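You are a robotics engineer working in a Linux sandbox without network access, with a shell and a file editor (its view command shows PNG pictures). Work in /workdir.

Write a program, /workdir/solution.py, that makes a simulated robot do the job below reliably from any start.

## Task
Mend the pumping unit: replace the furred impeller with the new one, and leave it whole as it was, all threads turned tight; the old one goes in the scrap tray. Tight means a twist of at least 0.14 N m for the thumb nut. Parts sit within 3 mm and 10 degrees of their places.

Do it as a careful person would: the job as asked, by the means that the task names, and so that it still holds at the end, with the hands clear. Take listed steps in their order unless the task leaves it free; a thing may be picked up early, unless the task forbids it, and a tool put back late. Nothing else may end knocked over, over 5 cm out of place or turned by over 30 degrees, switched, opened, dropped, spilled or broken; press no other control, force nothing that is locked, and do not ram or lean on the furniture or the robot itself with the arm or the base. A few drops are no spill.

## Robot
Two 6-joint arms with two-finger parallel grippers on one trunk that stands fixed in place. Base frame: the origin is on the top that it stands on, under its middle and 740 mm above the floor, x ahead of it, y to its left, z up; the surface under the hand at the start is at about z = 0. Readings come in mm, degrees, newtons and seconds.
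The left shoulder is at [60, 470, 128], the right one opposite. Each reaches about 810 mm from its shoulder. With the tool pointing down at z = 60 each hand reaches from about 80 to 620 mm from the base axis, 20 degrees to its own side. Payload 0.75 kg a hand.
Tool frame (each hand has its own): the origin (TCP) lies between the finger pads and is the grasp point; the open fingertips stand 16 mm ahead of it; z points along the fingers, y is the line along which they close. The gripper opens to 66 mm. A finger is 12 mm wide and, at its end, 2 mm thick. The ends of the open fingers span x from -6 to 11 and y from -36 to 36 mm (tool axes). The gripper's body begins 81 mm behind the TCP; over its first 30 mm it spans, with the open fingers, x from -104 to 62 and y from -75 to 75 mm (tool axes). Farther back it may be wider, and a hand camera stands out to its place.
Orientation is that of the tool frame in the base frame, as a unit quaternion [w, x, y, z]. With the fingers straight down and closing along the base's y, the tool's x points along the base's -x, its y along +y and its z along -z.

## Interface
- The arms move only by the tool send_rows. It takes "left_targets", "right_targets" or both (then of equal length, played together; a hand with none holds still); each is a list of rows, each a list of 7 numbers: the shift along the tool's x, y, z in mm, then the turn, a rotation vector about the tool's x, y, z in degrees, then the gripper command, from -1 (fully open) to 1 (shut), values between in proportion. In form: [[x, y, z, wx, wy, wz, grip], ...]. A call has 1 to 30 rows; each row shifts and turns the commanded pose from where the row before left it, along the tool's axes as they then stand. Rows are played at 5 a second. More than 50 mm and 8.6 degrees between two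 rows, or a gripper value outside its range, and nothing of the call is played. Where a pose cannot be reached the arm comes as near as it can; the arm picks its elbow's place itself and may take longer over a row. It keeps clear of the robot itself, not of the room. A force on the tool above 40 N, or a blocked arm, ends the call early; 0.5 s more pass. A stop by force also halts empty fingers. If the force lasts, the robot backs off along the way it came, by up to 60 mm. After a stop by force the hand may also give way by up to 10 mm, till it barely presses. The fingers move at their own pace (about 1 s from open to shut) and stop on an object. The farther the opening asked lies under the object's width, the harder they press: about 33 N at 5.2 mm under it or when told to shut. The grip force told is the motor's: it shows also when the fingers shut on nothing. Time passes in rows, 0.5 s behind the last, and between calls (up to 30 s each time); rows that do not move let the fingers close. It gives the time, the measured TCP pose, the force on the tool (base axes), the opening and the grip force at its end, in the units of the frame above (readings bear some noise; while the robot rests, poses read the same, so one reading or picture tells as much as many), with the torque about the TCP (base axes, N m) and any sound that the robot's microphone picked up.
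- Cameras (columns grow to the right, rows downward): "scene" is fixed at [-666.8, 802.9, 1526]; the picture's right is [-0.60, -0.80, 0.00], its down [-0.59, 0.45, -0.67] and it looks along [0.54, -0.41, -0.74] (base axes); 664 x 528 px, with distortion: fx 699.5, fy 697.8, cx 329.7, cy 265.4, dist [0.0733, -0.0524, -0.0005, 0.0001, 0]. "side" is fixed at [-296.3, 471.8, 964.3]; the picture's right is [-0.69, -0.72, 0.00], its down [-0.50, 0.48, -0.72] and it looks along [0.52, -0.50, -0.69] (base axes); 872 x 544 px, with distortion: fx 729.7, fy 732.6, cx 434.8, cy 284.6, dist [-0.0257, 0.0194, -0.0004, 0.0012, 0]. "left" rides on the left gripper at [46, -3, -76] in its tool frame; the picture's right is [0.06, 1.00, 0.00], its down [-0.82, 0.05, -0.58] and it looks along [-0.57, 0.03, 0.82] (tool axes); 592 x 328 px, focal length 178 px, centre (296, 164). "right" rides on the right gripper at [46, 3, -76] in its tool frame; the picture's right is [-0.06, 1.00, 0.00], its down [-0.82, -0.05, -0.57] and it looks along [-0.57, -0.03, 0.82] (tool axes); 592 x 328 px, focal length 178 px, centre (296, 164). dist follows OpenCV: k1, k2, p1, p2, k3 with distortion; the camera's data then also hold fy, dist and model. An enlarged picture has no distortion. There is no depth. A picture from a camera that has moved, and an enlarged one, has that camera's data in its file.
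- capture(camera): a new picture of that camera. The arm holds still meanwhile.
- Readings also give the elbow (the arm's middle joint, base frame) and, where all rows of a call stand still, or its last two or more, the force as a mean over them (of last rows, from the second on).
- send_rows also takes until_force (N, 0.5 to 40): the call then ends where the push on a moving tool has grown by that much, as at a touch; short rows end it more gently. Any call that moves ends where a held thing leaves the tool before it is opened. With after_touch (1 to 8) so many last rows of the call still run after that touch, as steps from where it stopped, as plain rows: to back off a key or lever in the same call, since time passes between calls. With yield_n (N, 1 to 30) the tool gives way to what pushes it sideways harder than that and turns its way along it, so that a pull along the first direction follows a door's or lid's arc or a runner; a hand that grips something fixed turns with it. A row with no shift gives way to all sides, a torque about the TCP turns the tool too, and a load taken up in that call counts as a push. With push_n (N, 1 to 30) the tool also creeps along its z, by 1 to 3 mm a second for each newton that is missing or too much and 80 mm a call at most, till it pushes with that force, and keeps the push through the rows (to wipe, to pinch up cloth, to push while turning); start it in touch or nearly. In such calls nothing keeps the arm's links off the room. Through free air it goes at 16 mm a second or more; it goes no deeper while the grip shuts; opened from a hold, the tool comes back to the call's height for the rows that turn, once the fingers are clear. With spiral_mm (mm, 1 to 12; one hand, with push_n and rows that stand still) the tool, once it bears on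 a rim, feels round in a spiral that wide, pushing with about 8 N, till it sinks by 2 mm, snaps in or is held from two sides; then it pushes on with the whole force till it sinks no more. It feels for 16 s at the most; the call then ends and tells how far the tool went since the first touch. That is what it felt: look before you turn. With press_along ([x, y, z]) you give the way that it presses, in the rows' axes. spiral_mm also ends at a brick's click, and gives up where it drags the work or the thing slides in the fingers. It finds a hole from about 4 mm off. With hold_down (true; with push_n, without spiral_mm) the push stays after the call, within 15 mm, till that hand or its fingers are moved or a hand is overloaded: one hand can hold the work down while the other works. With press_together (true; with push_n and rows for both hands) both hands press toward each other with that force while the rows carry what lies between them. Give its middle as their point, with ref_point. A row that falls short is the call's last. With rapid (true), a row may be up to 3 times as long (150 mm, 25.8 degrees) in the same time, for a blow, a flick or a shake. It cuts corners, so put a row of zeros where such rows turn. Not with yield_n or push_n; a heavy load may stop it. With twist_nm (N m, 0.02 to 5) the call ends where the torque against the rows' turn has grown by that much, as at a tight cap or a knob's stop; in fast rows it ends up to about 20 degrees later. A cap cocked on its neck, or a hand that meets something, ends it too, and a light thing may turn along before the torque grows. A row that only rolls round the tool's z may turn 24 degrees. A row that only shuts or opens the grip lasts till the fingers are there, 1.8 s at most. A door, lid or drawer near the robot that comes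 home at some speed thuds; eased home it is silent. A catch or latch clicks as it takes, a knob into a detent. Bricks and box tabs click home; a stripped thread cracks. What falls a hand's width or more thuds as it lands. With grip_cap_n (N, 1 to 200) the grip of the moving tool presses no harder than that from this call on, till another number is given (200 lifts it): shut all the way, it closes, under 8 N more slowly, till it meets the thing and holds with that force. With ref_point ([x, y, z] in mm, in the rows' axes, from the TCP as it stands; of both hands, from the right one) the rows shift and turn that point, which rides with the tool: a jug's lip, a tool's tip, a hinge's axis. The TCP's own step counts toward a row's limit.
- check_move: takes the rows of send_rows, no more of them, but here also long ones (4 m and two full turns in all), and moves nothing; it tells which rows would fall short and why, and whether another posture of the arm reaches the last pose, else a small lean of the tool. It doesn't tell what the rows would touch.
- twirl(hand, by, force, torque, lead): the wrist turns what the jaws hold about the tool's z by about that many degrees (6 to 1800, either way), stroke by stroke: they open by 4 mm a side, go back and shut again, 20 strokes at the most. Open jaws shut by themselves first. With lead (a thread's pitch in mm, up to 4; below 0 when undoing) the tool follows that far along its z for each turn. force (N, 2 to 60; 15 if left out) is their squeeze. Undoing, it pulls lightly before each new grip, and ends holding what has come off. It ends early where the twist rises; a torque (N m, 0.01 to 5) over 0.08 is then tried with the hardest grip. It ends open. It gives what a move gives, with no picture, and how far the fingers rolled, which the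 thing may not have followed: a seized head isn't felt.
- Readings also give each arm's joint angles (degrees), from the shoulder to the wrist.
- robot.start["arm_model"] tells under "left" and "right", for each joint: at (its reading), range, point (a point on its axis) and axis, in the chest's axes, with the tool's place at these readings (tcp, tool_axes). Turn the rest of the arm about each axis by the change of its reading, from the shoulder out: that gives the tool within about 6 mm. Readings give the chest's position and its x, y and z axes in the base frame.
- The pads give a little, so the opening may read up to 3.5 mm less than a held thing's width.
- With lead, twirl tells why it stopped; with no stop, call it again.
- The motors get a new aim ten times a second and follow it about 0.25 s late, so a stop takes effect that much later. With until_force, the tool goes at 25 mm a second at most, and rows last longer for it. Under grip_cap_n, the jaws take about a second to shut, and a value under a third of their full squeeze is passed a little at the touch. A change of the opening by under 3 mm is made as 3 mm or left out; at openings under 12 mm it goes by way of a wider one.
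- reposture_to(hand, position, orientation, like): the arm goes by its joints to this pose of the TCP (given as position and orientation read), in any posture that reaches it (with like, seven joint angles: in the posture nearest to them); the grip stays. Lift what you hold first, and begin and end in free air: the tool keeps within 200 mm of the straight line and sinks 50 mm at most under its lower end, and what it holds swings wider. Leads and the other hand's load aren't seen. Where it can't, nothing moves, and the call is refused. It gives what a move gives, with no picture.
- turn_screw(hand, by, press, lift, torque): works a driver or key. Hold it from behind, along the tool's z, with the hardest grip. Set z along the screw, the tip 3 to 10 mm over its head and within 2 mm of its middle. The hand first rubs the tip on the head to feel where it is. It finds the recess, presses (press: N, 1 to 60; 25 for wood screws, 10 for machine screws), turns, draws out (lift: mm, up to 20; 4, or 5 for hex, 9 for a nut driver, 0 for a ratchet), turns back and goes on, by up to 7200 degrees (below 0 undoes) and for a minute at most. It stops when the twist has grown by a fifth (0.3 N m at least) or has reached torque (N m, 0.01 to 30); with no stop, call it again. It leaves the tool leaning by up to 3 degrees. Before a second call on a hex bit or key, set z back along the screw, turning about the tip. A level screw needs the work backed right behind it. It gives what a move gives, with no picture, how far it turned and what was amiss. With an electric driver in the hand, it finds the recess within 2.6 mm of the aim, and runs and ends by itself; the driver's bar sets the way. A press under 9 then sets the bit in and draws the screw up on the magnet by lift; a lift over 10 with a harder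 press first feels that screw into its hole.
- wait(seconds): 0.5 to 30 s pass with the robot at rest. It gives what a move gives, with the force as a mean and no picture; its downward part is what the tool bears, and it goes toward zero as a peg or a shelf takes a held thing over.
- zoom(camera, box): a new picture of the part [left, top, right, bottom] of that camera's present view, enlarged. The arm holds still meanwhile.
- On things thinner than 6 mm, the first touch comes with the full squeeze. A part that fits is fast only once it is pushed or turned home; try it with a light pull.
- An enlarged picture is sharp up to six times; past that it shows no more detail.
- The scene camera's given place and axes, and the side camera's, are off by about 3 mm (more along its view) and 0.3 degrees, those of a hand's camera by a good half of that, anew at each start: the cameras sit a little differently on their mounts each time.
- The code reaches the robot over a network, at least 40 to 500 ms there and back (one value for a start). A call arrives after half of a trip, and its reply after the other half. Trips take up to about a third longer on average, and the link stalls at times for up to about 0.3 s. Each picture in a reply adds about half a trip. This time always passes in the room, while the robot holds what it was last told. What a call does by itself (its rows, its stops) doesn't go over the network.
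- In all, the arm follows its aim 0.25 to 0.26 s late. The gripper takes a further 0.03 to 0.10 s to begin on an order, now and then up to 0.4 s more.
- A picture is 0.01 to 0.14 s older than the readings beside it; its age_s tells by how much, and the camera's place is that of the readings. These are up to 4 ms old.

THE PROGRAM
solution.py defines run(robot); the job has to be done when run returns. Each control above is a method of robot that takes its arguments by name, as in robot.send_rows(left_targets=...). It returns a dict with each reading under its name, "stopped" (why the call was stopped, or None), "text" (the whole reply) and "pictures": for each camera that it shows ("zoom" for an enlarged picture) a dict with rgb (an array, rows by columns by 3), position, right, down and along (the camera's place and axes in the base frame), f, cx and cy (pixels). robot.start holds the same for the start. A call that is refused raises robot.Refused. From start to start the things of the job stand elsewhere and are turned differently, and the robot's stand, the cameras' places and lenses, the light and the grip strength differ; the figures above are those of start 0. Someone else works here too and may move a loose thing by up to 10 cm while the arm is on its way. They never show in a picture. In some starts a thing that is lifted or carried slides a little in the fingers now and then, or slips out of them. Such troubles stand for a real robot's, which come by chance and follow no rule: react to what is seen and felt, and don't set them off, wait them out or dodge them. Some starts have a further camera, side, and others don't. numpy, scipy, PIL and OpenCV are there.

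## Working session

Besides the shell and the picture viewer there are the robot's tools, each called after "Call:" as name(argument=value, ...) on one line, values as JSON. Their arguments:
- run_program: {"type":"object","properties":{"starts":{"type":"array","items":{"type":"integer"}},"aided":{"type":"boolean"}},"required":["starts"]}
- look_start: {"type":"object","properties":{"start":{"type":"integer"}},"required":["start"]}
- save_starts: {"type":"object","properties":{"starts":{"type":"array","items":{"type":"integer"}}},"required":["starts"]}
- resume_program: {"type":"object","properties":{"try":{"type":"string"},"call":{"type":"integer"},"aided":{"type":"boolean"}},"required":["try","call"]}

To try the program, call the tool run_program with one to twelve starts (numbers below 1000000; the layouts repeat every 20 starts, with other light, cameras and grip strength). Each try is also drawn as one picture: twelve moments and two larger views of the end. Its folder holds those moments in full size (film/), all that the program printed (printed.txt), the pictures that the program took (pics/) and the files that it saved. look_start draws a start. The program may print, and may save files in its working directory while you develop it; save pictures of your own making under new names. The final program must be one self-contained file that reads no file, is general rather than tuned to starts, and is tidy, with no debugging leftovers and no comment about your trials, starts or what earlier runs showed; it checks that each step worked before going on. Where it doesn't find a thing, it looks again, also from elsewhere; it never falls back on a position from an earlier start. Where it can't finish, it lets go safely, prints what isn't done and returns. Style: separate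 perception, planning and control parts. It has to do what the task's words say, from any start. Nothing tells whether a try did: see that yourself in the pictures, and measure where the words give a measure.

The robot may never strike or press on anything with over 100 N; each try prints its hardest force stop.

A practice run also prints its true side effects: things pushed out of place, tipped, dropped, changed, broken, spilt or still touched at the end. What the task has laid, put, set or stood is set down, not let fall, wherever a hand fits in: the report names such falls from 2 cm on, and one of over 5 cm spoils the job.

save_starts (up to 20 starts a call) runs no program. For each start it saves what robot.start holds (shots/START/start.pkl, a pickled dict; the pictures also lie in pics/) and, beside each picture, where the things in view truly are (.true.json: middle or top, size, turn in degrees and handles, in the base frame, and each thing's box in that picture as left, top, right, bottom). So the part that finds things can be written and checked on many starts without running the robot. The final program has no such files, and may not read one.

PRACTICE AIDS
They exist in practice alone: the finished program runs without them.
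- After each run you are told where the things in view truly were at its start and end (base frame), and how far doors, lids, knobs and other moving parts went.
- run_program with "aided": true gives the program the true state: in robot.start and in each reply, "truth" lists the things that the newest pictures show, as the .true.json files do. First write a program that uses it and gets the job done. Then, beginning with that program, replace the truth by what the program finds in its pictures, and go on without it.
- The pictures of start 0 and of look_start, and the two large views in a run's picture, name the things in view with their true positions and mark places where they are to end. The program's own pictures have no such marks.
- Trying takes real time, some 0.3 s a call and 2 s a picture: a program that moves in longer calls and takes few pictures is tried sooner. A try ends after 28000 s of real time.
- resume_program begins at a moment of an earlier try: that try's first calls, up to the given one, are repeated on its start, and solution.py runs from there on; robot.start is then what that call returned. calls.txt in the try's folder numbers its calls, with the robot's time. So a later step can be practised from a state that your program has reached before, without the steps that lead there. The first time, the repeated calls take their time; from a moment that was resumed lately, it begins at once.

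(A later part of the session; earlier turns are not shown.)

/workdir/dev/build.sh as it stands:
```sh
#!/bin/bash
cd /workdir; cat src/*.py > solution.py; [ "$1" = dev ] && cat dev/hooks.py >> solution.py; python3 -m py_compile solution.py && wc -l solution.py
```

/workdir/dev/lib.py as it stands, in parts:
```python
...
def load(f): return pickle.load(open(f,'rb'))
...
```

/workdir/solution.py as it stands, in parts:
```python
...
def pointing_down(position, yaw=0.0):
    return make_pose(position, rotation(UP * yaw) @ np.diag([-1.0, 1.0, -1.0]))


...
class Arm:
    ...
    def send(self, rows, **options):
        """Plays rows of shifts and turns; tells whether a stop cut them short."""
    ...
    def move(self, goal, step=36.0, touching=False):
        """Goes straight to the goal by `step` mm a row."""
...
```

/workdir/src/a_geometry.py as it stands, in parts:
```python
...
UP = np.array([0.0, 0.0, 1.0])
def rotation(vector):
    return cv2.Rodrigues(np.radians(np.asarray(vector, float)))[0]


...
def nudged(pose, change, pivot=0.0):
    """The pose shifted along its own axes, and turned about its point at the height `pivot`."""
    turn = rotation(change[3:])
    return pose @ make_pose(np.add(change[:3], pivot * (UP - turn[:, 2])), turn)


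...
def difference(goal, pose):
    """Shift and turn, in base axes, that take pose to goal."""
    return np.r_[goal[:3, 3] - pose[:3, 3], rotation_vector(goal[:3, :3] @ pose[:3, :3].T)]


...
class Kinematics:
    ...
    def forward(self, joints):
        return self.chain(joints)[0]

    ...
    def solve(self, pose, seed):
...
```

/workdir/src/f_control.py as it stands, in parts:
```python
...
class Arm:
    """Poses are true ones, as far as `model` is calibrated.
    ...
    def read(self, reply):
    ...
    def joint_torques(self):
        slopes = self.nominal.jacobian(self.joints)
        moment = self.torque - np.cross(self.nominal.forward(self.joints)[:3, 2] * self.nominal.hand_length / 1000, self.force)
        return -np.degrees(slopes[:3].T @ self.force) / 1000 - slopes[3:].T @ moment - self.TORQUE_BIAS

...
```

```bash
cd /workdir && cat > dev/t11.py <<'E'
exec(open('/workdir/dev/lib.py').read())
d=load(glob.glob(f'/workdir/runs/{sys.argv[1]}*/rec.pkl')[0]); rec=d['rec']; st=rec[0][2]; h=sys.argv[2]
class R: start={**st,'pictures':{c:{**p,'rgb':cv2.imdecode(p['rgb'],1)} for c,p in st['pictures'].items()}}
a=Arm(R,h); cmd=a.nominal.forward(a.aim); qc=a.aim; rows=[]
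for n,(name,k,r) in enumerate(rec):
    if name!='send_rows' or h+'_targets' not in k: continue
    c0=cmd; last=np.zeros(6)
    for row in k[h+'_targets']:
        c1=cmd; cmd=nudged(cmd,row[:6])
        if np.abs(row[:6]).max()>0: last=difference(cmd,c1)
    qc=a.nominal.solve(cmd,qc); a.aim=qc; q0=a.joints; a.read(r)
    if r['stopped']: cmd=a.nominal.forward(a.joints)
    G=np.array([.55,.58,.32,.54,.54,2.]); tau=a.joint_torques()
    est=a.nominal.forward(a.joints+G*tau); e=difference(est,cmd)
    Rz=rotation(UP*-a.joints[0]); f=lambda v:np.r_[Rz@v[:3],Rz@v[3:]]
    if int(sys.argv[3])<=n<int(sys.argv[4]): print(n,'true-tracked',np.round(f(e),2),'step',np.round(f(difference(cmd,c0)),1),'last',np.round(f(last),1))
E
python3 dev/t11.py 030 right 0 130 | cut -c1-200
```

```text
1 true-tracked [ 1.   -0.42 -0.55  0.11  0.43 -0.01] step [0. 0. 0. 0. 0. 0.] last [0. 0. 0. 0. 0. 0.]
2 true-tracked [-0.61 -2.12 -0.16  0.37  0.29 -0.02] step [  -7.4 -125.9  -56.1    0.8   -1.2    0.1] last [ -0.9 -30.2 -14.5   0.1  -0.1  -1.5]
15 true-tracked [-0.98  1.02 -1.25 -0.26  0.54  0.14] step [274.3 152.1  -4.4   0.2   1.7  67.7] last [27.  15.6 -0.6  0.   0.1  2.8]
17 true-tracked [-0.56  0.75 -4.08 -0.41  0.76 -0.17] step [ 91.7   1.4 -43.1  -1.3  -2.4   0.2] last [ 30.4   0.3 -14.4  -0.4  -0.8   0. ]
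19 true-tracked [ 0.74  0.49 -6.22 -0.61  1.29 -0.07] step [ 57.7   0.6 -31.5   0.3  -0.2   0.3] last [ 28.4   0.4 -15.8   0.1   0.    0.1]
21 true-tracked [-0.44 -2.85 -1.42 -0.17  0.55  0.05] step [-127.1 -266.4   48.9    0.9   -0.1  -32.5] last [-13.9 -29.3   4.6   0.1   0.1  -5.7]
24 true-tracked [ 2.05 -0.47 -3.75 -0.14  0.68 -0.01] step [137.3  61.2  -1.3  -1.    1.   11.6] last [32.7 15.6  0.5 -0.2  0.1  2. ]
27 true-tracked [ 1.83 -1.13 -2.97 -0.08  0.47  0.02] step [0. 0. 0. 0. 0. 0.] last [0. 0. 0. 0. 0. 0.]
28 true-tracked [ 0.67 -1.32 -8.08 -0.34  1.42 -0.1 ] step [136.8 143.1 -63.1  -0.1  -0.2  20.8] last [ 22.5  23.6 -10.6  -0.   -0.    2.7]
29 true-tracked [ 1.34  0.92 -7.62 -0.54  1.13  0.24] step [ -2.9  -2.2 -18.4   0.2  -1.6   0.1] last [ 0.1 -0.4 -6.   0.1 -0.1  0. ]
30 true-tracked [ 1.02  1.57 -9.55 -0.55  1.25 -0.02] step [-1.8 -2.  -0.1  0.   0.5 -0.2] last [-1.8 -2.  -0.1  0.   0.5 -0.2]
31 true-tracked [ 0.26  1.08 -6.97 -0.48  1.18  0.04] step [ 1.5 -1.9  0.1  0.  -0.4 -0.2] last [ 1.5 -1.9  0.1  0.  -0.4 -0.2]
32 true-tracked [ 0.72  0.03 -8.51 -0.48  1.24 -0.13] step [ 1.4  1.1  0.1 -0.  -0.4  0.1] last [ 1.4  1.1  0.1 -0.  -0.4  0.1]
33 true-tracked [ 1.18 -0.41 -9.24 -0.35  0.86 -0.31] step [-0.9  1.  -0.  -0.   0.2  0.1] last [-0.9  1.  -0.  -0.   0.2  0.1]
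34 true-tracked [ 0.83 -0.48 -6.22 -0.6   0.58 -0.1 ] step [0. 0. 0. 0. 0. 0.] last [0. 0. 0. 0. 0. 0.]
35 true-tracked [ 0.13  0.76 -2.92 -0.63  0.25  0.06] step [0. 0. 0. 0. 0. 0.] last [0. 0. 0. 0. 0. 0.]
36 true-tracked [ 0.18 -0.06 -9.85 -0.5   1.47 -0.02] step [ 1.5  0.1 -6.3  0.   1.9 -0. ] last [ 0.  -0.   1.6  0.   0.  -0. ]
37 true-tracked [ 2.29  0.7  -7.02 -0.48  1.01  0.01] step [ 0.2  1.  45.2  0.  -2.3 -0.2] last [ 0.1  0.   4.7  0.  -0.3 -0. ]
38 true-tracked [ 3.07  0.12 -6.37 -0.43  1.26 -0.14] step [-5.5 -0.4 42.6 -0.1 -7.4  0.1] last [-0.5 -0.1 14.2 -0.  -2.7  0. ]
39 true-tracked [ 1.58 -0.78 -1.38 -0.42  0.56  0.01] step [-187.7   27.9   -8.3    0.5    7.3    0.7] last [-31.3   4.5  -1.    0.1   1.2   0.2]
40 true-tracked [-1.08  0.1  -1.87 -0.44  0.38 -0.1 ] step [   4.6    2.4 -191.6   -0.     2.6    1. ] last [  0.    0.6 -30.4   0.1   0.2   0.2]
42 true-tracked [-2.71  0.03 -2.18 -0.61  0.35 -0.19] step [ -0.   -0.4 -31.1   0.2   0.7   0.4] last [-0.  -0.1 -6.2  0.   0.1  0.1]
43 true-tracked [ -8.44  -0.6  -12.98  -0.73   3.2   -0.31] step [ 1.2 -0.8 -6.9  0.2  0.1  0.1] last [ 0.3 -0.2 -1.7  0.   0.   0. ]
44 true-tracked [-2.63  0.02 -1.86 -0.35  0.61 -0.07] step [ 3.1  0.1 12.2 -0.3 -1.5  0.2] last [ 1.   0.   4.1 -0.1 -0.5  0. ]
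45 true-tracked [-2.85  0.19 -1.78 -0.35  0.66 -0.05] step [0. 0. 0. 0. 0. 0.] last [0. 0. 0. 0. 0. 0.]
46 true-tracked [-2.02  0.18 -3.15 -0.41  0.59  0.22] step [-0.6 -0.4 37.   0.  -0.3  0.1] last [-0.1 -0.1  6.6 -0.   0.  -0. ]
47 true-tracked [-2.36  0.69 -3.03 -0.25  0.71  0.19] step [0. 0. 0. 0. 0. 0.] last [0. 0. 0. 0. 0. 0.]
48 true-tracked [ 0.81  0.99  0.03 -0.12  0.76  0.16] step [ -3.9  -1.4 126.5  -0.    0.   -0.9] last [-0.9 -0.3 31.5 -0.  -0.  -0.2]
49 true-tracked [  1.36   0.46 -10.44  -0.22   1.26  -0.04] step [191.  -20.5 -12.5  -0.3   0.3  -1.6] last [31.3 -3.1 -0.8  0.  -0.2 -0.2]
50 true-tracked [ 1.36 -0.26 -8.01 -0.41  1.05 -0.08] step [-3.9  2.9  2.3  0.2 -1.4  0.2] last [-0.4  1.4 -5.   0.1 -0.   0.1]
51 true-tracked [ 0.68  0.33 -7.91 -0.47  1.07 -0.12] step [  0.6   1.2 -27.6  -0.   -0.6   0.6] last [ 0.1  0.3 -5.5  0.  -0.1  0.1]
52 true-tracked [ 1.1  -0.47 -8.42 -0.33  1.22 -0.37] step [ 0.1  0.3 -3.8  0.   0.1  0.2] last [ 0.   0.1 -1.9  0.   0.   0.1]
53 true-tracked [ 1.27 -0.33 -7.75 -0.24  1.13 -0.2 ] step [-0.4 -0.3 -0.3 -0.2 -0.1  0.1] last [-0.1 -0.  -0.1 -0.1 -0.   0. ]
54 true-tracked [ 1.25  1.45 -9.06 -0.19  1.14 -0.05] step [ 0.4 -0.  -5.  -0.   0.6 -0.2] last [ 0.2 -0.  -2.5 -0.   0.3 -0. ]
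55 true-tracked [ 0.94  2.47 -8.64 -0.17  1.1   0.09] step [ 0.1 -1.8 -0.   0.  -0.  -0.2] last [ 0.1 -1.8 -0.   0.  -0.  -0.2]
56 true-tracked [ 0.42  1.13 -8.7  -0.25  1.22 -0.08] step [ 0.6 -1.3  0.   0.  -0.2 -0.1] last [ 0.6 -1.3  0.   0.  -0.2 -0.1]
57 true-tracked [ 0.53  1.08 -4.79 -0.31  0.75  0.03] step [0. 0. 0. 0. 0. 0.] last [0. 0. 0. 0. 0. 0.]
58 true-tracked [ 0.57  0.83 -5.01 -0.35  0.77 -0.02] step [0. 0. 0. 0. 0. 0.] last [0. 0. 0. 0. 0. 0.]
59 true-tracked [ 1.19 -0.25  6.95 -0.26 -0.82 -0.12] step [ 1.1  0.   0.8  0.   0.9 -0.1] last [ 0.2  0.  -0.4  0.   0.2 -0. ]
60 true-tracked [-0.1  -0.   -7.4  -0.27  1.54 -0.12] step [ 0.  -0.1  2.3  0.  -0.9 -0.1] last [ 0.  -0.1  2.3  0.  -0.9 -0.1]
61 true-tracked [ -0.54   0.22 -14.11  -0.34   2.29   0.14] step [ 0.  -0.1  2.3  0.  -0.9 -0.1] last [ 0.  -0.1  2.3  0.  -0.9 -0.1]
62 true-tracked [-0.29  0.37 -9.61 -0.36  1.94  0.28] step [ 0.1 -0.1  2.3  0.  -0.5 -0.2] last [ 0.1 -0.1  2.3  0.  -0.5 -0.2]
63 true-tracked [-0.7   0.58 -9.43 -0.18  1.87  0.12] step [ 0.1 -0.1  2.4  0.  -0.5 -0.2] last [ 0.1 -0.1  2.4  0.  -0.5 -0.2]
64 true-tracked [-1.14 -0.67 -8.26 -0.01  1.48 -0.14] step [ 0.1 -0.1  2.3 -0.  -0.3  0.1] last [ 0.1 -0.1  2.3 -0.  -0.3  0.1]
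65 true-tracked [ 0.62  1.35 -8.94 -0.32  1.37  0.17] step [ 0.1 -0.1  2.3 -0.1 -0.1  0. ] last [ 0.1 -0.1  2.3 -0.1 -0.1  0. ]
66 true-tracked [-0.49  0.69 -7.46 -0.48  1.14  0.08] step [  0.5   2.5 -10.1   0.1   3.6   0.6] last [-0.4  0.3  3.4  0.   0.4  0.1]
67 true-tracked [-0.02 -1.49 -9.31 -0.37  1.11 -0.04] step [-0.3 -0.1 44.3  0.1 -0.  -0.3] last [-0.2 -0.  22.1  0.  -0.  -0.2]
68 true-tracked [ 0.34  0.61 -5.32 -0.42  1.14  0.06] step [-85.3 121.2  14.4   4.2  -4.5 -89.3] last [-6.2  9.3 -0.2  0.5 -0.2 -6.7]
69 true-tracked [ 0.04 -1.53 -2.37 -0.52  0.76  0.34] step [   3.2    1.2 -198.2    0.4    2.3    1. ] last [ -0.1   0.4 -30.8   0.1   0.1   0.1]
71 true-tracked [-2.49 -1.84 -4.39 -0.38  1.06 -0.1 ] step [ -2.6   3.  -33.5  -0.7   0.2   0.2] last [-0.5  0.5 -6.7 -0.1  0.   0. ]
72 true-tracked [ -8.34  -1.23 -14.04  -0.63   2.79   0.25] step [ 1.2  0.5 -6.   0.2 -0.   0.1] last [ 0.3  0.1 -1.5  0.  -0.   0. ]
73 true-tracked [-3.99 -2.27 -6.56 -0.36  1.28 -0.24] step [ 3.6 -1.3 14.3 -0.2 -1.6 -0.1] last [ 1.1 -0.4  4.8 -0.1 -0.5 -0. ]
74 true-tracked [-2.48 -2.2  -4.94 -0.26  0.98 -0.16] step [0. 0. 0. 0. 0. 0.] last [0. 0. 0. 0. 0. 0.]
75 true-tracked [-2.36 -1.7  -5.86 -0.51  0.99 -0.23] step [ 0.  -0.1 39.1  0.1 -0.7 -0.1] last [-0.2 -0.   6.9  0.  -0.  -0. ]
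76 true-tracked [-2.62 -1.52 -5.48 -0.31  1.16 -0.15] step [0. 0. 0. 0. 0. 0.] last [0. 0. 0. 0. 0. 0.]
77 true-tracked [-1.79 -0.1  -7.27 -0.4   1.25  0.05] step [ -6.3  -1.5 173.    0.   -0.   -0.9] last [-1.3 -0.3 34.2  0.  -0.  -0.2]
78 true-tracked [-0.57  2.12 -7.76 -0.28  1.15  0.02] step [113.5 -98.  -13.2  -4.5   3.   89.1] last [ 8.5 -7.5 -0.2 -0.2  0.1  7. ]
79 true-tracked [ 0.08  1.9  -6.58 -0.15  0.97 -0.04] step [-4.9 -3.5 -8.6 -0.7 -1.  -0. ] last [ -0.7  -1.7 -10.   -0.3   0.1  -0. ]
81 true-tracked [-0.26 -0.53 -6.9  -0.29  0.92  0.48] step [   0.     0.     0.     8.3   -4.4 -158.9] last [  0.    0.    0.    1.2  -0.6 -22.7]
82 true-tracked [-1.01 -2.02 -6.13 -0.22  1.12  0.19] step [  1.2   1.9 -23.3  -0.1  -0.5   0.2] last [ 0.3  0.5 -5.5 -0.  -0.2  0. ]
83 true-tracked [-1.11 -1.93 -7.6  -0.17  1.24  0.07] step [ 0.2  1.6  0.  -0.  -0.   0.2] last [ 0.2  1.6  0.  -0.  -0.   0.2]
84 true-tracked [-0.85 -0.52 -8.86 -0.15  1.52  0.1 ] step [ 0.7  1.   0.  -0.  -0.2  0.1] last [ 0.7  1.   0.  -0.  -0.2  0.1]
85 true-tracked [-0.41  0.12 -7.15 -0.2   1.05  0.16] step [ 0.8 -0.7  0.   0.  -0.2 -0.1] last [ 0.8 -0.7  0.   0.  -0.2 -0.1]
86 true-tracked [ 0.16  0.46 -8.41 -0.21  0.91  0.22] step [-2.  -0.7 -0.1  0.   0.6 -0.1] last [-2.  -0.7 -0.1  0.   0.6 -0.1]
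87 true-tracked [-0.26  0.29 -7.73 -0.05  0.85  0.16] step [ 0.4 -0.7 -7.8 -0.1  0.6  0.4] last [-0.1 -0.2 -2.6 -0.   0.3  0.1]
88 true-tracked [ 0.29 -0.87 -8.16 -0.21  1.13 -0.16] step [  0.6  -0.3 -10.4  -0.1   1.4   0. ] last [ 0.3 -0.1 -5.4 -0.   0.7  0. ]
89 true-tracked [ 0.09 -0.38 -6.98 -0.25  0.76  0.27] step [ 1.8  1.8  0.1 -0.  -0.5  0.2] last [ 1.8  1.8  0.1 -0.  -0.5  0.2]
90 true-tracked [-0.57 -0.05 -8.46 -0.48  1.37  0.03] step [-2.   0.6 -0.1  0.   0.6  0.1] last [-2.   0.6 -0.1  0.   0.6  0.1]
91 true-tracked [-0.49  0.3  -7.65 -0.27  1.16  0.07] step [ 1.6 -1.2  0.   0.  -0.5 -0.1] last [ 1.6 -1.2  0.   0.  -0.5 -0.1]
92 true-tracked [-0.57  2.   -7.38 -0.16  1.45  0.26] step [-1.1 -1.1 -0.   0.   0.3 -0.1] last [-1.1 -1.1 -0.   0.   0.3 -0.1]
93 true-tracked [-0.08  1.94 -6.37 -0.47  1.19  0.24] step [-0.  -1.3  5.4  0.3 -1.4 -0. ] last [ 0.1 -1.   3.6  0.1 -0.7 -0.1]
94 true-tracked [-1.41  0.6  -7.62 -0.34  0.96  0.08] step [-1.2 -1.  -0.1  0.   0.3 -0.1] last [-1.2 -1.  -0.1  0.   0.3 -0.1]
95 true-tracked [-0.96  0.64 -7.68 -0.4   1.15  0.07] step [ 1.   0.6  0.  -0.  -0.3  0.1] last [ 1.   0.6  0.  -0.  -0.3  0.1]
96 true-tracked [-1.26  0.53 -7.23 -0.3   1.02  0.12] step [ 1.5  0.6  0.1 -0.  -0.4  0.1] last [ 1.5  0.6  0.1 -0.  -0.4  0.1]
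97 true-tracked [-0.88  1.35 -7.43 -0.16  1.07  0.16] step [0. 0. 0. 0. 0. 0.] last [0. 0. 0. 0. 0. 0.]
98 true-tracked [-1.24  0.33 -8.55 -0.13  1.26  0.02] step [0. 0. 0. 0. 0. 0.] last [0. 0. 0. 0. 0. 0.]
99 true-tracked [-0.   -1.12 -5.84 -0.08  0.93 -0.22] step [ 0.   0.   0.  -1.7  0.8 29.9] last [ 0.   0.   0.  -0.2  0.1  3.7]
100 true-tracked [-0.65  0.51 -5.85 -0.5   0.83 -0.27] step [ -0.    0.    0.7   3.9  -1.9 -70.4] last [-0.   0.   0.1 -1.2  0.6 22.2]
101 true-tracked [ -1.43  -0.49 -15.39  -0.19   1.95   0.18] step [ 0.8 -1.1 -7.6 -0.1  1.  -0.6] last [ 0.3 -0.4 -2.5 -0.   0.3 -0.2]
102 true-tracked [-1.34  0.1  -4.71 -0.26  0.81  0.02] step [0. 0. 0. 0. 0. 0.] last [0. 0. 0. 0. 0. 0.]
103 true-tracked [ 0.24  1.48 -7.55 -0.3   0.72  0.46] step [ 0.   0.   0.  -1.5  1.1 40.3] last [  0.    0.    0.    0.9  -0.6 -22.8]
104 true-tracked [-0.02  0.44 -9.04 -0.31  1.1   0.36] step [-1.8  1.3  6.3 -0.   0.6 -0.1] last [-1.   0.7  2.1 -0.   0.4 -0. ]
105 true-tracked [ 0.81  0.38 -8.1  -0.4   1.38  0.32] step [ 1.4  1.3  0.1 -0.  -0.4  0.2] last [ 1.4  1.3  0.1 -0.  -0.4  0.2]
106 true-tracked [-0.36 -0.28 -6.93 -0.3   1.07  0.29] step [-1.   0.6 -0.   0.   0.3  0.1] last [-1.   0.6 -0.   0.   0.3  0.1]
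107 true-tracked [-0.1   0.29 -8.08 -0.43  1.38  0.48] step [-1.3  0.4 -0.   0.   0.4  0. ] last [-1.3  0.4 -0.   0.   0.4  0. ]
108 true-tracked [-0.66  1.23 -7.09 -0.37  1.35  0.59] step [ 1.6 -1.2  0.  -0.  -0.5 -0.1] last [ 1.6 -1.2  0.  -0.  -0.5 -0.1]
109 true-tracked [ 1.09  0.75 -8.13 -0.53  1.31  0.11] step [-2.3 -0.6 11.5  0.2 -2.1 -0.2] last [-0.6 -0.4  3.8  0.1 -0.9 -0.1]
110 true-tracked [ 0.93 -1.49 -8.33 -0.18  1.12  0.09] step [-1.9 -0.5 -0.1  0.   0.6 -0.1] last [-1.9 -0.5 -0.1  0.   0.6 -0.1]
111 true-tracked [ 0.64  0.66 -9.54 -0.3   1.32  0.45] step [ 1.3  0.7  0.1 -0.  -0.4  0.1] last [ 1.3  0.7  0.1 -0.  -0.4  0.1]
112 true-tracked [ 1.43  0.48 -5.51 -0.21  0.66  0.36] step [0. 0. 0. 0. 0. 0.] last [0. 0. 0. 0. 0. 0.]
113 true-tracked [ 1.39 -0.2  -4.78 -0.22  0.59  0.28] step [0. 0. 0. 0. 0. 0.] last [0. 0. 0. 0. 0. 0.]
114 true-tracked [ 0.71  0.29  2.68 -0.29 -0.27 -0.35] step [ -0.    0.    0.7   2.6  -1.  -39.9] last [-0.   0.   0.1 -1.5  0.6 22.8]
115 true-tracked [ 0.65  2.25 -5.33 -0.3   0.85  0.58] step [ 1.8 -0.6 -8.3  0.   0.7 -0.8] last [ 0.6 -0.2 -2.8  0.   0.2 -0.3]
116 true-tracked [ 0.19  1.02 -2.58 -0.3   0.78  0.37] step [0. 0. 0. 0. 0. 0.] last [0. 0. 0. 0. 0. 0.]
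117 true-tracked [-0.76  1.11 -7.72 -0.25  1.35  0.37] step [ 0.   0.   0.  -2.1  1.1 40.7] last [  0.    0.    0.    1.2  -0.6 -22.8]
118 true-tracked [-0.91  0.52 -5.6  -0.33  0.85  0.43] step [ 2.2  0.8 -4.8 -0.2  0.9 -0. ] last [-0.   0.2  0.4 -0.1  0.2 -0. ]
119 true-tracked [-1.19  0.91 -5.26 -0.35  0.93  0.12] step [-0.8 -0.2 -8.   0.2  0.8 -0.1] last [ 0.1 -0.2 -1.7  0.   0.2 -0. ]
120 true-tracked [-0.73  0.98 -5.38 -0.27  1.05 -0.22] step [ 0.1 -1.5  0.  -0.2 -0.1  0.2] last [-0.1 -0.6 -0.2 -0.1 -0.   0.1]
121 true-tracked [ -1.2    1.69 -10.91  -0.29   1.79  -0.13] step [0. 0. 0. 0. 0. 0.] last [0. 0. 0. 0. 0. 0.]
122 true-tracked [ -0.67   0.31 -11.09  -0.3    1.73  -0.22] step [0. 0. 0. 0. 0. 0.] last [0. 0. 0. 0. 0. 0.]
123 true-tracked [ -0.97   0.12 -13.42  -0.35   2.2   -0.15] step [ -0.    0.    0.7   0.9  -1.2 -39.5] last [-0.   0.   0.1 -0.5  0.7 22.9]
124 true-tracked [-0.54  0.56 -6.23 -0.23  1.16 -0.26] step [ 0.2  0.1  7.  -0.1 -0.8  0. ] last [ 0.   0.   2.3 -0.  -0.3  0. ]
125 true-tracked [-0.23  0.55 -5.84 -0.29  1.05 -0.2 ] step [0. 0. 0. 0. 0. 0.] last [0. 0. 0. 0. 0. 0.]
126 true-tracked [-0.69  0.53 -4.96 -0.13  1.08  0.5 ] step [ 0.   0.   0.  -1.4  1.3 39.9] last [  0.    0.    0.    0.8  -0.7 -22.8]
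127 true-tracked [-0.23 -0.65 -6.7  -0.34  1.07  0.23] step [-1.8  1.5 16.1  0.2 -1.7  0.1] last [-1.1  0.6  7.8  0.1 -0.8  0. ]
128 true-tracked [-0.2  -0.29 -5.41 -0.29  1.18  0.12] step [0. 0. 0. 0. 0. 0.] last [0. 0. 0. 0. 0. 0.]
129 true-tracked [-0.33  0.63 -7.56 -0.29  1.48  0.14] step [0. 0. 0. 0. 0. 0.] last [0. 0. 0. 0. 0. 0.]
```

```bash
cd /workdir && cat > dev/x1.py <<'E'

def _run(robot):
    a=Arm(robot,'right')
    a.move(pointing_down([250,-100,330],60)); a.move(pointing_down([250,0,290],68)); a.move(pointing_down([250,0,262],68),step=6)
    out=[]
    def go(tag,row,n,pause=2):
        for i in range(n):
            a.send([row]+[np.zeros(6)]*pause)
            out.append((tag,np.array(a.aim),np.array(a.joints),a.joint_torques(),a.pose,a.nominal.forward(a.aim)))
    Z=np.zeros(6)
    go('zero',Z,6)
    go('pitch+',[0,0,0,0,.15,0],8); go('pitch-',[0,0,0,0,-.15,0],16); go('pitch+',[0,0,0,0,.15,0],8)
    go('zero',Z,4)
    go('x+',[.5,0,0,0,0,0],10); go('x-',[-.5,0,0,0,0,0],10)
    go('y+',[0,.5,0,0,0,0],10); go('y-',[0,-.5,0,0,0,0],10)
    go('z+',[0,0,1,0,0,0],16); go('z-',[0,0,-2,0,0,0],16)
    go('zero',Z,4)
    pickle.dump(out,open('x1.pkl','wb'))
E
dev/build.sh dev; cat dev/x1.py >> solution.py
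```

```text
1622 solution.py
```

Call:
run_program(starts=[0], aided=true)

```text
start 0: the program ran to its end; ended at 155 s after 121 calls; force stops 0; side effects: none; picture: runs/031_start0/film.png
truly, at the start (base frame, mm): new impeller middle [332.0, -177.0, 11.0], turned -7.0 degrees; inlet cover middle [250.0, 0.0, 166.0], turned -90.0 degrees; strainer middle [250.0, 0.0, 168.0], turned -90.0 degrees; scrap top [282.0, -312.0, 4.0], turned -79.0 degrees; leaflet middle [431.0, 332.0, 133.0], turned -85.0 degrees; scrap tray middle [282.0, -312.0, 13.0], turned -79.0 degrees
truly, at the end (base frame, mm): new impeller middle [332.0, -177.0, 11.0], turned -7.0 degrees; inlet cover middle [250.0, 0.0, 166.0], turned -90.0 degrees; strainer middle [250.0, 0.0, 168.0], turned -90.0 degrees; scrap top [282.0, -312.0, 4.0], turned -79.0 degrees; leaflet middle [431.0, 332.0, 133.0], turned -85.0 degrees; scrap tray middle [282.0, -312.0, 13.0], turned -79.0 degrees
calls 121 sim 154.8 real 130 cpu 2
```

```bash
cd /workdir && cat > dev/t12.py <<'E'
exec(open('/workdir/dev/lib.py').read())
o=load(glob.glob(f'/workdir/runs/{sys.argv[1]}*/x1.pkl')[0]); a0,q0,P0,C0=o[0][1],o[0][2],o[0][4],o[0][5]
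Rz=rotation(UP*-q0[0]); f=lambda v:np.r_[Rz@v[:3],Rz@v[3:]]
for tag,aim,q,tau,P,C in o:
    j=[0,1,2,4]
    print(f'{tag:6s}','aim',(aim-a0)[j],'q',(q-q0)[j],'tau',tau[j],'P',f(difference(P,P0))[[0,1,2,4]])
E
python3 dev/t12.py 031
```

```text
zero   aim [0. 0. 0. 0.] q [0. 0. 0. 0.] tau [-0.07  1.26  0.73 -0.17] P [0. 0. 0. 0.]
zero   aim [0. 0. 0. 0.] q [-0.   -0.37  0.8  -0.43] tau [-0.01  1.08  0.6  -0.17] P [-0.32 -0.02 -0.5  -0.  ]
zero   aim [0. 0. 0. 0.] q [-0.03 -0.25  0.63 -0.28] tau [ 0.06  1.22  0.65 -0.16] P [-0.32 -0.02 -0.8   0.1 ]
zero   aim [0. 0. 0. 0.] q [-0.   -0.12  0.42 -0.2 ] tau [ 0.12  1.13  0.57 -0.13] P [-0.07  0.19 -0.9   0.1 ]
zero   aim [0. 0. 0. 0.] q [ 0.04 -0.01  0.27 -0.1 ] tau [ 0.03  1.11  0.55 -0.1 ] P [ 0.02  0.22 -1.2   0.16]
zero   aim [0. 0. 0. 0.] q [ 0.03 -0.29  0.9  -0.45] tau [ 0.06  1.25  0.62 -0.09] P [-0.17  0.15 -1.7   0.16]
pitch+ aim [ 0.    0.35 -0.66  0.46] q [ 0.03 -0.29  0.94 -0.49] tau [ 0.05  1.2   0.57 -0.08] P [-0.07  0.19 -1.9   0.16]
pitch+ aim [ 0.    0.72 -1.36  0.93] q [-0.01  1.19 -2.16  1.64] tau [-0.02  1.59  0.24  0.14] P [-0.54  0.   -0.4   0.67]
pitch+ aim [ 0.    1.11 -2.09  1.43] q [ 0.02  1.04 -1.9   1.43] tau [0.14 1.78 0.39 0.18] P [-0.45  0.04 -0.3   0.57]
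pitch+ aim [ 0.    1.52 -2.86  1.94] q [ 0.02  1.15 -2.13  1.55] tau [0.01 1.58 0.36 0.17] P [-0.35  0.07 -0.2   0.57]
pitch+ aim [ 0.    1.95 -3.68  2.48] q [ 0.    2.53 -4.65  3.11] tau [0.   1.42 0.37 0.19] P [ 0.04 -0.09 -0.7   0.99]
pitch+ aim [ 0.    2.41 -4.56  3.05] q [ 0.    2.73 -5.09  3.34] tau [0.12 1.53 0.45 0.15] P [ 0.13 -0.06 -0.5   0.99]
pitch+ aim [ 0.    2.92 -5.53  3.66] q [-0.02  4.41 -8.14  5.  ] tau [ 0.01  0.93  0.29 -0.2 ] P [ 1.02  0.41 -1.4   1.27]
pitch+ aim [ 0.    3.47 -6.6   4.33] q [-0.03  4.21 -7.69  4.74] tau [-0.07  0.57  0.26 -0.18] P [ 1.06  0.32 -1.7   1.27]
pitch- aim [ 0.    2.92 -5.53  3.66] q [-0.01  4.96 -9.08  5.55] tau [-0.29  0.83  0.39 -0.12] P [ 1.15  0.35 -2.    1.43]
pitch- aim [ 0.    2.41 -4.56  3.05] q [-0.02  4.53 -8.16  5.07] tau [ 0.08  0.6   0.25 -0.17] P [ 1.06  0.32 -2.3   1.43]
pitch- aim [ 0.    1.95 -3.68  2.48] q [-0.03  4.41 -7.89  4.91] tau [ 0.01  0.51  0.21 -0.15] P [ 1.1   0.22 -2.5   1.43]
pitch- aim [ 0.    1.52 -2.86  1.94] q [-0.02  4.17 -3.97  2.47] tau [-0.16 -1.95 -0.57  0.04] P [  5.14   0.33 -18.5    2.67]
pitch- aim [ 0.    1.11 -2.08  1.43] q [-0.02  4.22 -4.14  2.59] tau [-0.1  -1.89 -0.66 -0.  ] P [  5.05   0.29 -18.2    2.67]
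pitch- aim [ 0.    0.72 -1.36  0.93] q [-0.03  3.92 -3.54  2.29] tau [ 0.   -2.3  -0.75 -0.17] P [  4.77   0.18 -18.3    2.67]
pitch- aim [ 0.    0.35 -0.66  0.46] q [-0.03  3.89 -3.53  2.31] tau [ 0.03 -2.01 -0.63 -0.2 ] P [  4.64   0.24 -18.1    2.67]
pitch- aim [-0. -0.  0. -0.] q [-0.01  2.7  -1.31  1.03] tau [ 0.04 -2.14 -0.48 -0.18] P [  3.97   0.3  -17.9    2.42]
pitch- aim [-0.   -0.34  0.64 -0.45] q [-0.03  2.57 -1.23  1.08] tau [-0.03 -1.43 -0.7   0.17] P [  3.42   0.07 -17.1    2.42]
pitch- aim [-0.   -0.67  1.25 -0.88] q [-0.06  1.7   0.56 -0.33] tau [-0.26 -1.6  -0.41  0.11] P [  4.23   0.18 -17.9    1.94]
pitch- aim [-0.   -0.99  1.84 -1.3 ] q [-0.07  1.79  0.32 -0.17] tau [-0.18 -1.61 -0.61  0.09] P [  4.18   0.05 -17.5    1.94]
pitch- aim [-0.   -1.29  2.41 -1.72] q [-0.08  1.25  1.49 -1.02] tau [ 0.11 -1.82 -0.11 -0.19] P [  4.49  -1.01 -18.3    1.72]
pitch- aim [-0.   -1.59  2.96 -2.12] q [-0.05  0.95  1.98 -1.48] tau [ 0.02 -1.96 -0.8  -0.22] P [  4.77  -0.89 -18.     1.46]
pitch- aim [-0.   -1.89  3.5  -2.52] q [-0.08  0.74  2.22 -1.56] tau [-0.06 -2.27 -0.27 -0.19] P [  4.29  -0.76 -17.2    1.4 ]
pitch- aim [-0.   -2.17  4.03 -2.91] q [-0.08  0.74  2.18 -1.52] tau [ 0.09 -1.86 -0.16 -0.07] P [  4.2  -0.8 -17.    1.4]
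pitch- aim [-0.   -2.45  4.54 -3.29] q [-0.08 -0.08  3.81 -2.75] tau [ 0.03 -1.92  0.01 -0.2 ] P [  4.51  -0.78 -17.6    0.99]
pitch+ aim [-0.   -2.17  4.03 -2.91] q [-0.07 -0.1   3.82 -2.73] tau [ 0.2  -1.93 -0.06 -0.14] P [  4.38  -0.73 -17.4    0.99]
pitch+ aim [-0.   -1.89  3.5  -2.52] q [-0.07 -0.09  3.54 -2.57] tau [ 0.13 -1.25 -0.75  0.08] P [  4.23  -0.89 -16.2    0.89]
pitch+ aim [-0.   -1.59  2.96 -2.12] q [-0.06 -0.18  1.48 -0.99] tau [ 0.26  0.79 -0.16  0.21] P [ 1.28 -0.78 -5.5   0.32]
pitch+ aim [-0.   -1.29  2.41 -1.72] q [-0.06 -0.03  1.15 -0.8 ] tau [ 0.12  0.8  -0.18  0.13] P [ 1.37 -0.74 -5.2   0.32]
pitch+ aim [-0.   -0.99  1.84 -1.3 ] q [-0.05  0.01  1.03 -0.73] tau [ 0.29  0.64 -0.17  0.14] P [ 1.34 -0.65 -5.    0.32]
pitch+ aim [-0.   -0.67  1.25 -0.88] q [-0.07  0.03  0.14 -0.07] tau [0.16 1.72 0.19 0.2 ] P [ 0.15 -0.37 -0.9   0.1 ]
pitch+ aim [-0.   -0.34  0.64 -0.45] q [-0.09  0.12  0.07 -0.1 ] tau [-0.05  1.58  0.32  0.04] P [ 0.54 -0.54 -1.4   0.1 ]
pitch+ aim [-0. -0.  0. -0.] q [-0.08  0.15  0.04 -0.09] tau [0.08 1.17 0.29 0.01] P [ 0.63 -0.5  -1.5   0.1 ]
zero   aim [-0. -0.  0. -0.] q [-0.07  0.15  0.05 -0.11] tau [ 0.17  1.11  0.27 -0.02] P [ 0.69 -0.37 -1.6   0.1 ]
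zero   aim [-0. -0.  0. -0.] q [-0.07  0.15  0.05 -0.11] tau [0.29 1.12 0.31 0.02] P [ 0.69 -0.37 -1.6   0.1 ]
zero   aim [-0. -0.  0. -0.] q [-0.06  0.18  0.02 -0.11] tau [ 0.17  1.3   0.41 -0.01] P [ 0.78 -0.33 -1.7   0.1 ]
zero   aim [-0. -0.  0. -0.] q [-0.01  0.34 -0.26  0.07] tau [0.18 1.46 0.51 0.01] P [ 0.84 -0.2  -1.8   0.16]
x+     aim [-0.   -0.33  0.61 -0.28] q [-0.01  0.31 -0.17  0.02] tau [ 0.3   1.15  0.37 -0.  ] P [ 0.84 -0.2  -1.9   0.16]
x+     aim [-0.   -0.64  1.19 -0.55] q [ 0.01  0.46 -0.12  0.08] tau [ 0.01  0.38  0.47 -0.19] P [ 0.95  0.06 -3.5   0.41]
x+     aim [-0.   -0.94  1.76 -0.81] q [-0.    0.16  1.85 -0.93] tau [-0.23 -0.61  0.24  0.18] P [  1.36   0.11 -10.3    1.08]
x+     aim [-0.   -1.24  2.31 -1.07] q [-0.01  0.1   1.96 -0.98] tau [-0.03 -0.66  0.06  0.15] P [  1.26   0.07 -10.3    1.08]
x+     aim [-0.   -1.53  2.83 -1.31] q [ 0.    0.42  1.35 -0.53] tau [-0.13 -0.66  0.02  0.15] P [  1.17   0.04 -10.2    1.24]
x+     aim [-0.   -1.8   3.35 -1.54] q [ 0.06  0.15  2.36 -0.95] tau [ 0.   -1.23  0.05 -0.2 ] P [  0.74   0.3  -12.7    1.56]
x+     aim [-0.   -2.08  3.85 -1.77] q [ 0.06  0.07  2.5  -1.02] tau [-0.15 -1.26  0.02 -0.19] P [  0.61   0.35 -12.7    1.56]
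x+     aim [-0.   -2.34  4.34 -1.99] q [-0.02  0.07  3.46 -1.37] tau [ 0.09 -2.08 -0.13 -0.2 ] P [  0.5    0.09 -17.3    2.16]
x+     aim [-0.   -2.6   4.81 -2.21] q [-0.   -0.46  4.45 -1.83] tau [ 0.02 -1.83 -0.61  0.12] P [ -0.43   0.26 -17.4    2.16]
x+     aim [-0.   -2.86  5.28 -2.42] q [ 0.02 -0.58  4.57 -1.92] tau [-0.09 -1.38 -0.67  0.13] P [ -0.52   0.22 -16.9    2.07]
x-     aim [-0.   -2.6   4.81 -2.21] q [-0.01 -0.46  4.24 -1.71] tau [ 0.11 -1.69 -0.74 -0.09] P [ -0.5   -0.09 -16.4    2.07]
x-     aim [-0.   -2.34  4.34 -1.99] q [-0.   -0.52  3.7  -1.52] tau [ 0.16 -0.84 -0.5   0.19] P [ -0.54   0.   -13.2    1.65]
x-     aim [-0.   -2.08  3.85 -1.77] q [-0.01 -0.48  3.53 -1.4 ] tau [-0.07 -1.24 -0.23 -0.16] P [ -0.63  -0.04 -12.8    1.65]
x-     aim [-0.   -1.8   3.35 -1.54] q [-0.08 -0.37  3.31 -1.26] tau [-0.1  -1.11 -0.1  -0.17] P [ -0.59  -0.13 -12.7    1.68]
x-     aim [-0.   -1.53  2.83 -1.31] q [-0.01 -0.78  3.36 -1.34] tau [ 0.02 -0.02 -0.54  0.21] P [-1.26 -0.07 -9.3   1.24]
x-     aim [-0.   -1.24  2.31 -1.07] q [-0.04 -0.61  2.08 -0.8 ] tau [-0.02  0.7  -0.23  0.25] P [-1.1  -0.22 -4.6   0.67]
x-     aim [-0.   -0.94  1.76 -0.81] q [-0.04 -0.49  1.83 -0.66] tau [-0.03  0.58 -0.15 -0.1 ] P [-1.   -0.19 -4.4   0.67]
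x-     aim [-0.   -0.64  1.19 -0.55] q [-0.04 -0.55  1.42 -0.36] tau [-0.02  0.94 -0.01 -0.08] P [-1.67 -0.13 -2.    0.51]
x-     aim [-0.   -0.33  0.61 -0.28] q [-0.04 -0.35  0.55  0.05] tau [-0.06  1.67  0.23  0.2 ] P [-1.63 -0.22  0.4   0.25]
x-     aim [-0. -0.  0. -0.] q [-0.05 -0.26  0.39  0.12] tau [0.13 1.5  0.23 0.04] P [-1.5  -0.28  0.4   0.25]
y+     aim [ 0.06 -0.    0.   -0.  ] q [-0.05 -0.26  0.39  0.12] tau [-0.06  1.75  0.41  0.04] P [-1.5  -0.28  0.4   0.25]
y+     aim [ 0.11 -0.    0.01 -0.  ] q [-0.05 -0.2   0.43  0.03] tau [0.07 1.48 0.04 0.16] P [-1.06 -0.32 -0.3   0.25]
y+     aim [ 0.17 -0.    0.01 -0.  ] q [-0.03 -0.13  0.28  0.11] tau [0.24 1.54 0.14 0.16] P [-1.   -0.19 -0.2   0.25]
y+     aim [ 0.23 -0.01  0.01 -0.01] q [-0.03 -0.04  0.08  0.21] tau [0.23 1.59 0.28 0.21] P [-0.91 -0.15 -0.1   0.25]
y+     aim [ 0.28 -0.01  0.01 -0.01] q [ 0.07  0.1  -0.18  0.33] tau [ 0.07  1.36  0.55 -0.1 ] P [-0.71  0.69 -0.1   0.25]
y+     aim [ 0.34 -0.01  0.01 -0.01] q [ 0.07  0.1  -0.13  0.28] tau [ 0.25  1.23  0.47 -0.15] P [-0.61  0.72 -0.3   0.25]
y+     aim [ 0.4  -0.01  0.01 -0.01] q [0.14 0.04 0.09 0.06] tau [ 0.22  1.1   0.61 -0.16] P [-0.22  1.63 -0.8   0.19]
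y+     aim [ 0.46 -0.01  0.01 -0.01] q [ 0.19  0.66 -1.19  0.72] tau [0.25 1.66 0.28 0.17] P [ 0.35  2.08 -0.2   0.19]
y+     aim [ 0.51 -0.    0.01 -0.01] q [ 0.2   0.73 -1.36  0.81] tau [0.39 1.64 0.29 0.19] P [ 0.41  2.21 -0.1   0.19]
y+     aim [ 0.57 -0.    0.01 -0.  ] q [ 0.24  0.88 -1.71  1.03] tau [0.14 1.67 0.29 0.19] P [0.39 2.53 0.3  0.19]
y-     aim [ 0.51 -0.01  0.01 -0.01] q [ 0.25  0.96 -1.89  1.12] tau [0.22 1.75 0.39 0.16] P [0.45 2.66 0.4  0.19]
y-     aim [ 0.46 -0.01  0.01 -0.01] q [ 0.27  1.   -1.97  1.16] tau [0.23 1.57 0.36 0.18] P [0.5  2.79 0.4  0.19]
y-     aim [ 0.4  -0.01  0.01 -0.01] q [ 0.28  1.29 -2.36  1.36] tau [0.09 1.3  0.45 0.02] P [ 0.89  3.16 -0.3   0.28]
y-     aim [ 0.34 -0.01  0.02 -0.01] q [ 0.37  1.17 -1.54  1.04] tau [-0.08  0.62  0.48 -0.18] P [ 0.82  3.34 -3.1   0.67]
y-     aim [ 0.28 -0.01  0.02 -0.01] q [ 0.32  0.98 -1.18  0.8 ] tau [-0.28  1.05  0.21  0.19] P [ 0.86  3.25 -3.2   0.6 ]
y-     aim [ 0.23 -0.01  0.01 -0.01] q [ 0.28  1.03 -1.29  0.86] tau [-0.2   0.71  0.2   0.08] P [ 0.87  2.93 -3.1   0.6 ]
y-     aim [ 0.17 -0.01  0.01 -0.01] q [ 0.27  1.06 -1.34  0.88] tau [-0.12  0.88  0.29  0.04] P [ 0.91  2.84 -3.1   0.6 ]
y-     aim [ 0.11 -0.01  0.01 -0.01] q [ 0.23  1.04 -1.33  0.89] tau [-0.16  0.88  0.19  0.1 ] P [ 0.84  2.49 -3.    0.6 ]
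y-     aim [ 0.06 -0.01  0.01 -0.  ] q [ 0.19  1.14 -1.32  0.78] tau [-0.12  0.4   0.37 -0.22] P [ 1.43  2.08 -3.9   0.6 ]
y-     aim [-0.   -0.    0.01 -0.  ] q [ 0.03  1.43 -1.83  1.16] tau [-0.2   0.28  0.29 -0.15] P [ 1.36  0.65 -4.1   0.76]
z+     aim [-0.   -0.28  0.72 -0.45] q [ 0.04  1.36 -0.74  0.46] tau [-0.08 -0.12  0.27 -0.2 ] P [ 2.38  0.52 -8.6   1.08]
z+     aim [-0.   -0.53  1.41 -0.88] q [ 0.02  1.31  0.68 -0.41] tau [-0.08 -0.73  0.13 -0.19] P [  3.55   0.56 -15.     1.59]
z+     aim [-0.   -0.78  2.07 -1.29] q [ 0.02  1.15  2.22 -1.2 ] tau [-0.19 -1.6   0.06  0.12] P [  3.9    0.48 -20.9    2.16]
z+     aim [-0.   -1.01  2.7  -1.69] q [-0.04  1.19  2.   -1.09] tau [-0.05 -1.09 -0.76  0.2 ] P [  3.88   0.26 -20.2    2.1 ]
z+     aim [-0.   -1.22  3.3  -2.08] q [-0.02  1.14  2.16 -1.45] tau [-0.17 -1.57 -0.11 -0.19] P [  4.83   0.31 -20.5    1.84]
z+     aim [-0.   -1.43  3.89 -2.46] q [-0.04  1.07  2.26 -1.49] tau [-0.18 -1.65 -0.1  -0.19] P [  4.68   0.15 -20.4    1.84]
z+     aim [-0.   -1.63  4.46 -2.83] q [-0.01  0.39  4.46 -2.85] tau [-0.01 -1.51  0.09  0.11] P [  4.83   0.31 -25.     2.  ]
z+     aim [-0.   -1.82  5.01 -3.19] q [-0.04  0.61  4.15 -2.61] tau [ 0.04 -2.12 -0.07 -0.18] P [  4.88  -0.1  -25.5    2.16]
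z+     aim [-0.   -2.    5.55 -3.54] q [-0.02  0.21  5.36 -3.41] tau [ 0.03 -1.97  0.06 -0.23] P [  5.03   0.07 -27.8    2.16]
z+     aim [-0.   -2.18  6.07 -3.89] q [-0.04  0.22  5.31 -3.37] tau [-0.18 -1.64 -0.14 -0.18] P [  4.98  -0.06 -27.6    2.16]
z+     aim [-0.   -2.34  6.57 -4.23] q [-0.05  0.21  5.71 -3.76] tau [ 0.01 -2.16  0.01 -0.2 ] P [  5.68  -0.21 -29.5    2.16]
z+     aim [-0.   -2.5   7.07 -4.56] q [-0.06  0.2   5.69 -3.73] tau [ 0.08 -1.96  0.03 -0.2 ] P [  5.59  -0.24 -29.3    2.16]
z+     aim [-0.   -2.66  7.55 -4.89] q [-0.07  0.18  5.68 -3.86] tau [ 0.01 -1.79 -0.34 -0.21] P [  6.03  -0.28 -29.1    2.  ]
z+     aim [-0.   -2.81  8.02 -5.21] q [-0.08  0.16  5.71 -3.87] tau [-0.05 -1.72 -0.07 -0.2 ] P [  5.94  -0.32 -29.     2.  ]
z+     aim [-0.   -2.95  8.48 -5.53] q [-0.03 -0.16  6.88 -4.55] tau [ 0.11 -2.06  0.15 -0.19] P [  5.83  -0.04 -31.9    2.16]
z+     aim [-0.   -3.09  8.93 -5.84] q [-0.04 -0.6   8.01 -5.25] tau [-0.09 -2.27  0.09 -0.2 ] P [  5.51  -0.06 -33.6    2.16]
z-     aim [-0.   -2.81  8.02 -5.21] q [-0.09 -0.71  7.81 -4.84] tau [-0.16 -1.3  -0.92  0.2 ] P [  4.23  -0.36 -31.6    2.26]
z-     aim [-0.   -2.5   7.07 -4.56] q [-0.06 -0.71  6.77 -4.16] tau [-0.26 -1.27 -1.    0.2 ] P [  3.6   -0.39 -26.5    1.91]
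z-     aim [-0.   -2.18  6.07 -3.89] q [-0.09 -0.7   5.78 -3.49] tau [ 0.18 -0.65 -0.8   0.19] P [  2.88  -0.47 -21.7    1.59]
z-     aim [-0.   -1.82  5.01 -3.19] q [-0.09 -0.62  5.56 -3.35] tau [ 0.   -0.69 -0.35  0.13] P [  2.88  -0.47 -21.3    1.59]
z-     aim [-0.   -1.43  3.89 -2.46] q [-0.11 -0.93  4.37 -2.59] tau [ 0.21  0.41 -0.43  0.18] P [  1.36  -0.43 -12.8    0.86]
z-     aim [-0.   -1.01  2.7  -1.69] q [-0.12 -0.59  2.04 -1.16] tau [ 0.03  1.54 -0.01  0.22] P [ 0.24 -0.33 -4.5   0.29]
z-     aim [-0.   -0.53  1.41 -0.88] q [-0.12  0.21  0.15 -0.08] tau [-0.22  1.58  0.11  0.22] P [ 0.59 -0.41 -2.6   0.29]
z-     aim [-0.   -0.    0.01 -0.  ] q [-0.1   0.3  -0.46  0.45] tau [-0.11  1.61  0.15  0.16] P [-0.33 -0.24 -0.5   0.29]
z-     aim [ 0.    0.6  -1.55  0.95] q [-0.12  1.1  -2.31  1.5 ] tau [ 0.14  1.38  0.25 -0.1 ] P [-0.07 -0.35  1.1   0.29]
z-     aim [ 0.    1.31 -3.31  2.  ] q [-0.05  1.66 -3.8   2.49] tau [-0.01  1.76  0.48  0.22] P [-0.72 -0.07  3.1   0.35]
z-     aim [ 0.    2.19 -5.4   3.22] q [-0.04  2.15 -5.13  3.23] tau [-0.03  1.37  0.36  0.19] P [-0.87 -0.24  4.9   0.25]
z-     aim [ 0.    3.36 -8.11  4.75] q [-0.05  3.07 -7.48  4.66] tau [-0.14  1.71  0.7   0.22] P [-1.6  -0.31  7.5   0.25]
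z-     aim [  0.     5.76 -13.27   7.51] q [-0.05  2.94 -7.27  4.58] tau [0.11 1.1  0.46 0.15] P [-1.82 -0.3   7.7   0.25]
z-     aim [  0.    11.52 -25.24  13.72] q [ -0.05   9.96 -21.45  11.74] tau [0.07 1.22 0.78 0.14] P [-1.82 -0.3   7.7   0.25]
z-     aim [  0.    10.09 -22.67  12.58] q [ -0.02   9.24 -20.28  11.45] tau [0.19 1.34 0.92 0.24] P [-2.93 -0.2   9.1   0.41]
z-     aim [  0.     7.88 -18.53  10.65] q [ -0.02   8.56 -19.5   11.09] tau [-0.02  1.71  1.03  0.16] P [-3.66 -0.28 11.8   0.16]
zero   aim [  0.     7.88 -18.53  10.65] q [ -0.03   8.36 -19.11  10.91] tau [-0.13  1.75  1.03  0.19] P [-3.62 -0.37 11.9   0.16]
zero   aim [  0.     7.88 -18.53  10.65] q [ -0.03   8.36 -19.11  10.91] tau [-0.03  1.52  0.89  0.15] P [-3.62 -0.37 11.9   0.16]
zero   aim [  0.     7.88 -18.53  10.65] q [ -0.07   8.41 -19.22  10.91] tau [-0.03  1.53  0.87  0.11] P [-3.49 -0.43 12.    0.1 ]
zero   aim [  0.     7.88 -18.53  10.65] q [ -0.09   8.34 -19.08  10.84] tau [-0.08  1.63  0.94  0.16] P [-3.45 -0.52 12.    0.1 ]
```

```bash
cd /workdir && cat > dev/x1.py <<'E'

def _run(robot):
    a=Arm(robot,'right')
    a.move(pointing_down([400,-270,300],30)); a.move(pointing_down([499,-216,220],30)); a.move(pointing_down([499,-216,185],30),step=6)
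    out=[]
    def go(tag,row,n,w=0,pause=2):
        for i in range(n):
            a.send([row]+([[0,0,0,0,0,w],[0,0,0,0,0,-w]] if w else [])+[np.zeros(6)]*pause)
            out.append((tag+str(w),np.array(a.aim),np.array(a.joints),a.joint_torques(),a.pose,a.nominal.forward(a.aim)))
    Z=np.zeros(6)
    go('zero',Z,4)
    for w in (0,1.5):
        go('pitch+',[0,0,0,0,.1,0],8,w); go('pitch-',[0,0,0,0,-.1,0],8,w)
        go('x+',[.4,0,0,0,0,0],8,w); go('x-',[-.4,0,0,0,0,0],8,w)
        go('y+',[0,.4,0,0,0,0],8,w); go('y-',[0,-.4,0,0,0,0],8,w)
        go('z+',[0,0,.6,0,0,0],10,w)
    pickle.dump(out,open('x1.pkl','wb'))
E
dev/build.sh dev; cat dev/x1.py >> solution.py
```

```text
1622 solution.py
```

Call:
run_program(starts=[0], aided=true)

```text
start 0: the program ran to its end; ended at 180 s after 123 calls; force stops 0; side effects: none; picture: runs/032_start0/film.png
truly, at the start (base frame, mm): new impeller middle [332.0, -177.0, 11.0], turned -7.0 degrees; inlet cover middle [250.0, 0.0, 166.0], turned -90.0 degrees; strainer middle [250.0, 0.0, 168.0], turned -90.0 degrees; scrap top [282.0, -312.0, 4.0], turned -79.0 degrees; leaflet middle [431.0, 332.0, 133.0], turned -85.0 degrees; scrap tray middle [282.0, -312.0, 13.0], turned -79.0 degrees
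truly, at the end (base frame, mm): new impeller middle [332.0, -177.0, 11.0], turned -7.0 degrees; inlet cover middle [250.0, 0.0, 166.0], turned -90.0 degrees; strainer middle [250.0, 0.0, 168.0], turned -90.0 degrees; scrap top [282.0, -312.0, 4.0], turned -79.0 degrees; scrap tray middle [282.0, -312.0, 13.0], turned -79.0 degrees; leaflet middle [431.0, 332.0, 133.0], turned -85.0 degrees
calls 123 sim 180.0 real 149 cpu 2
```

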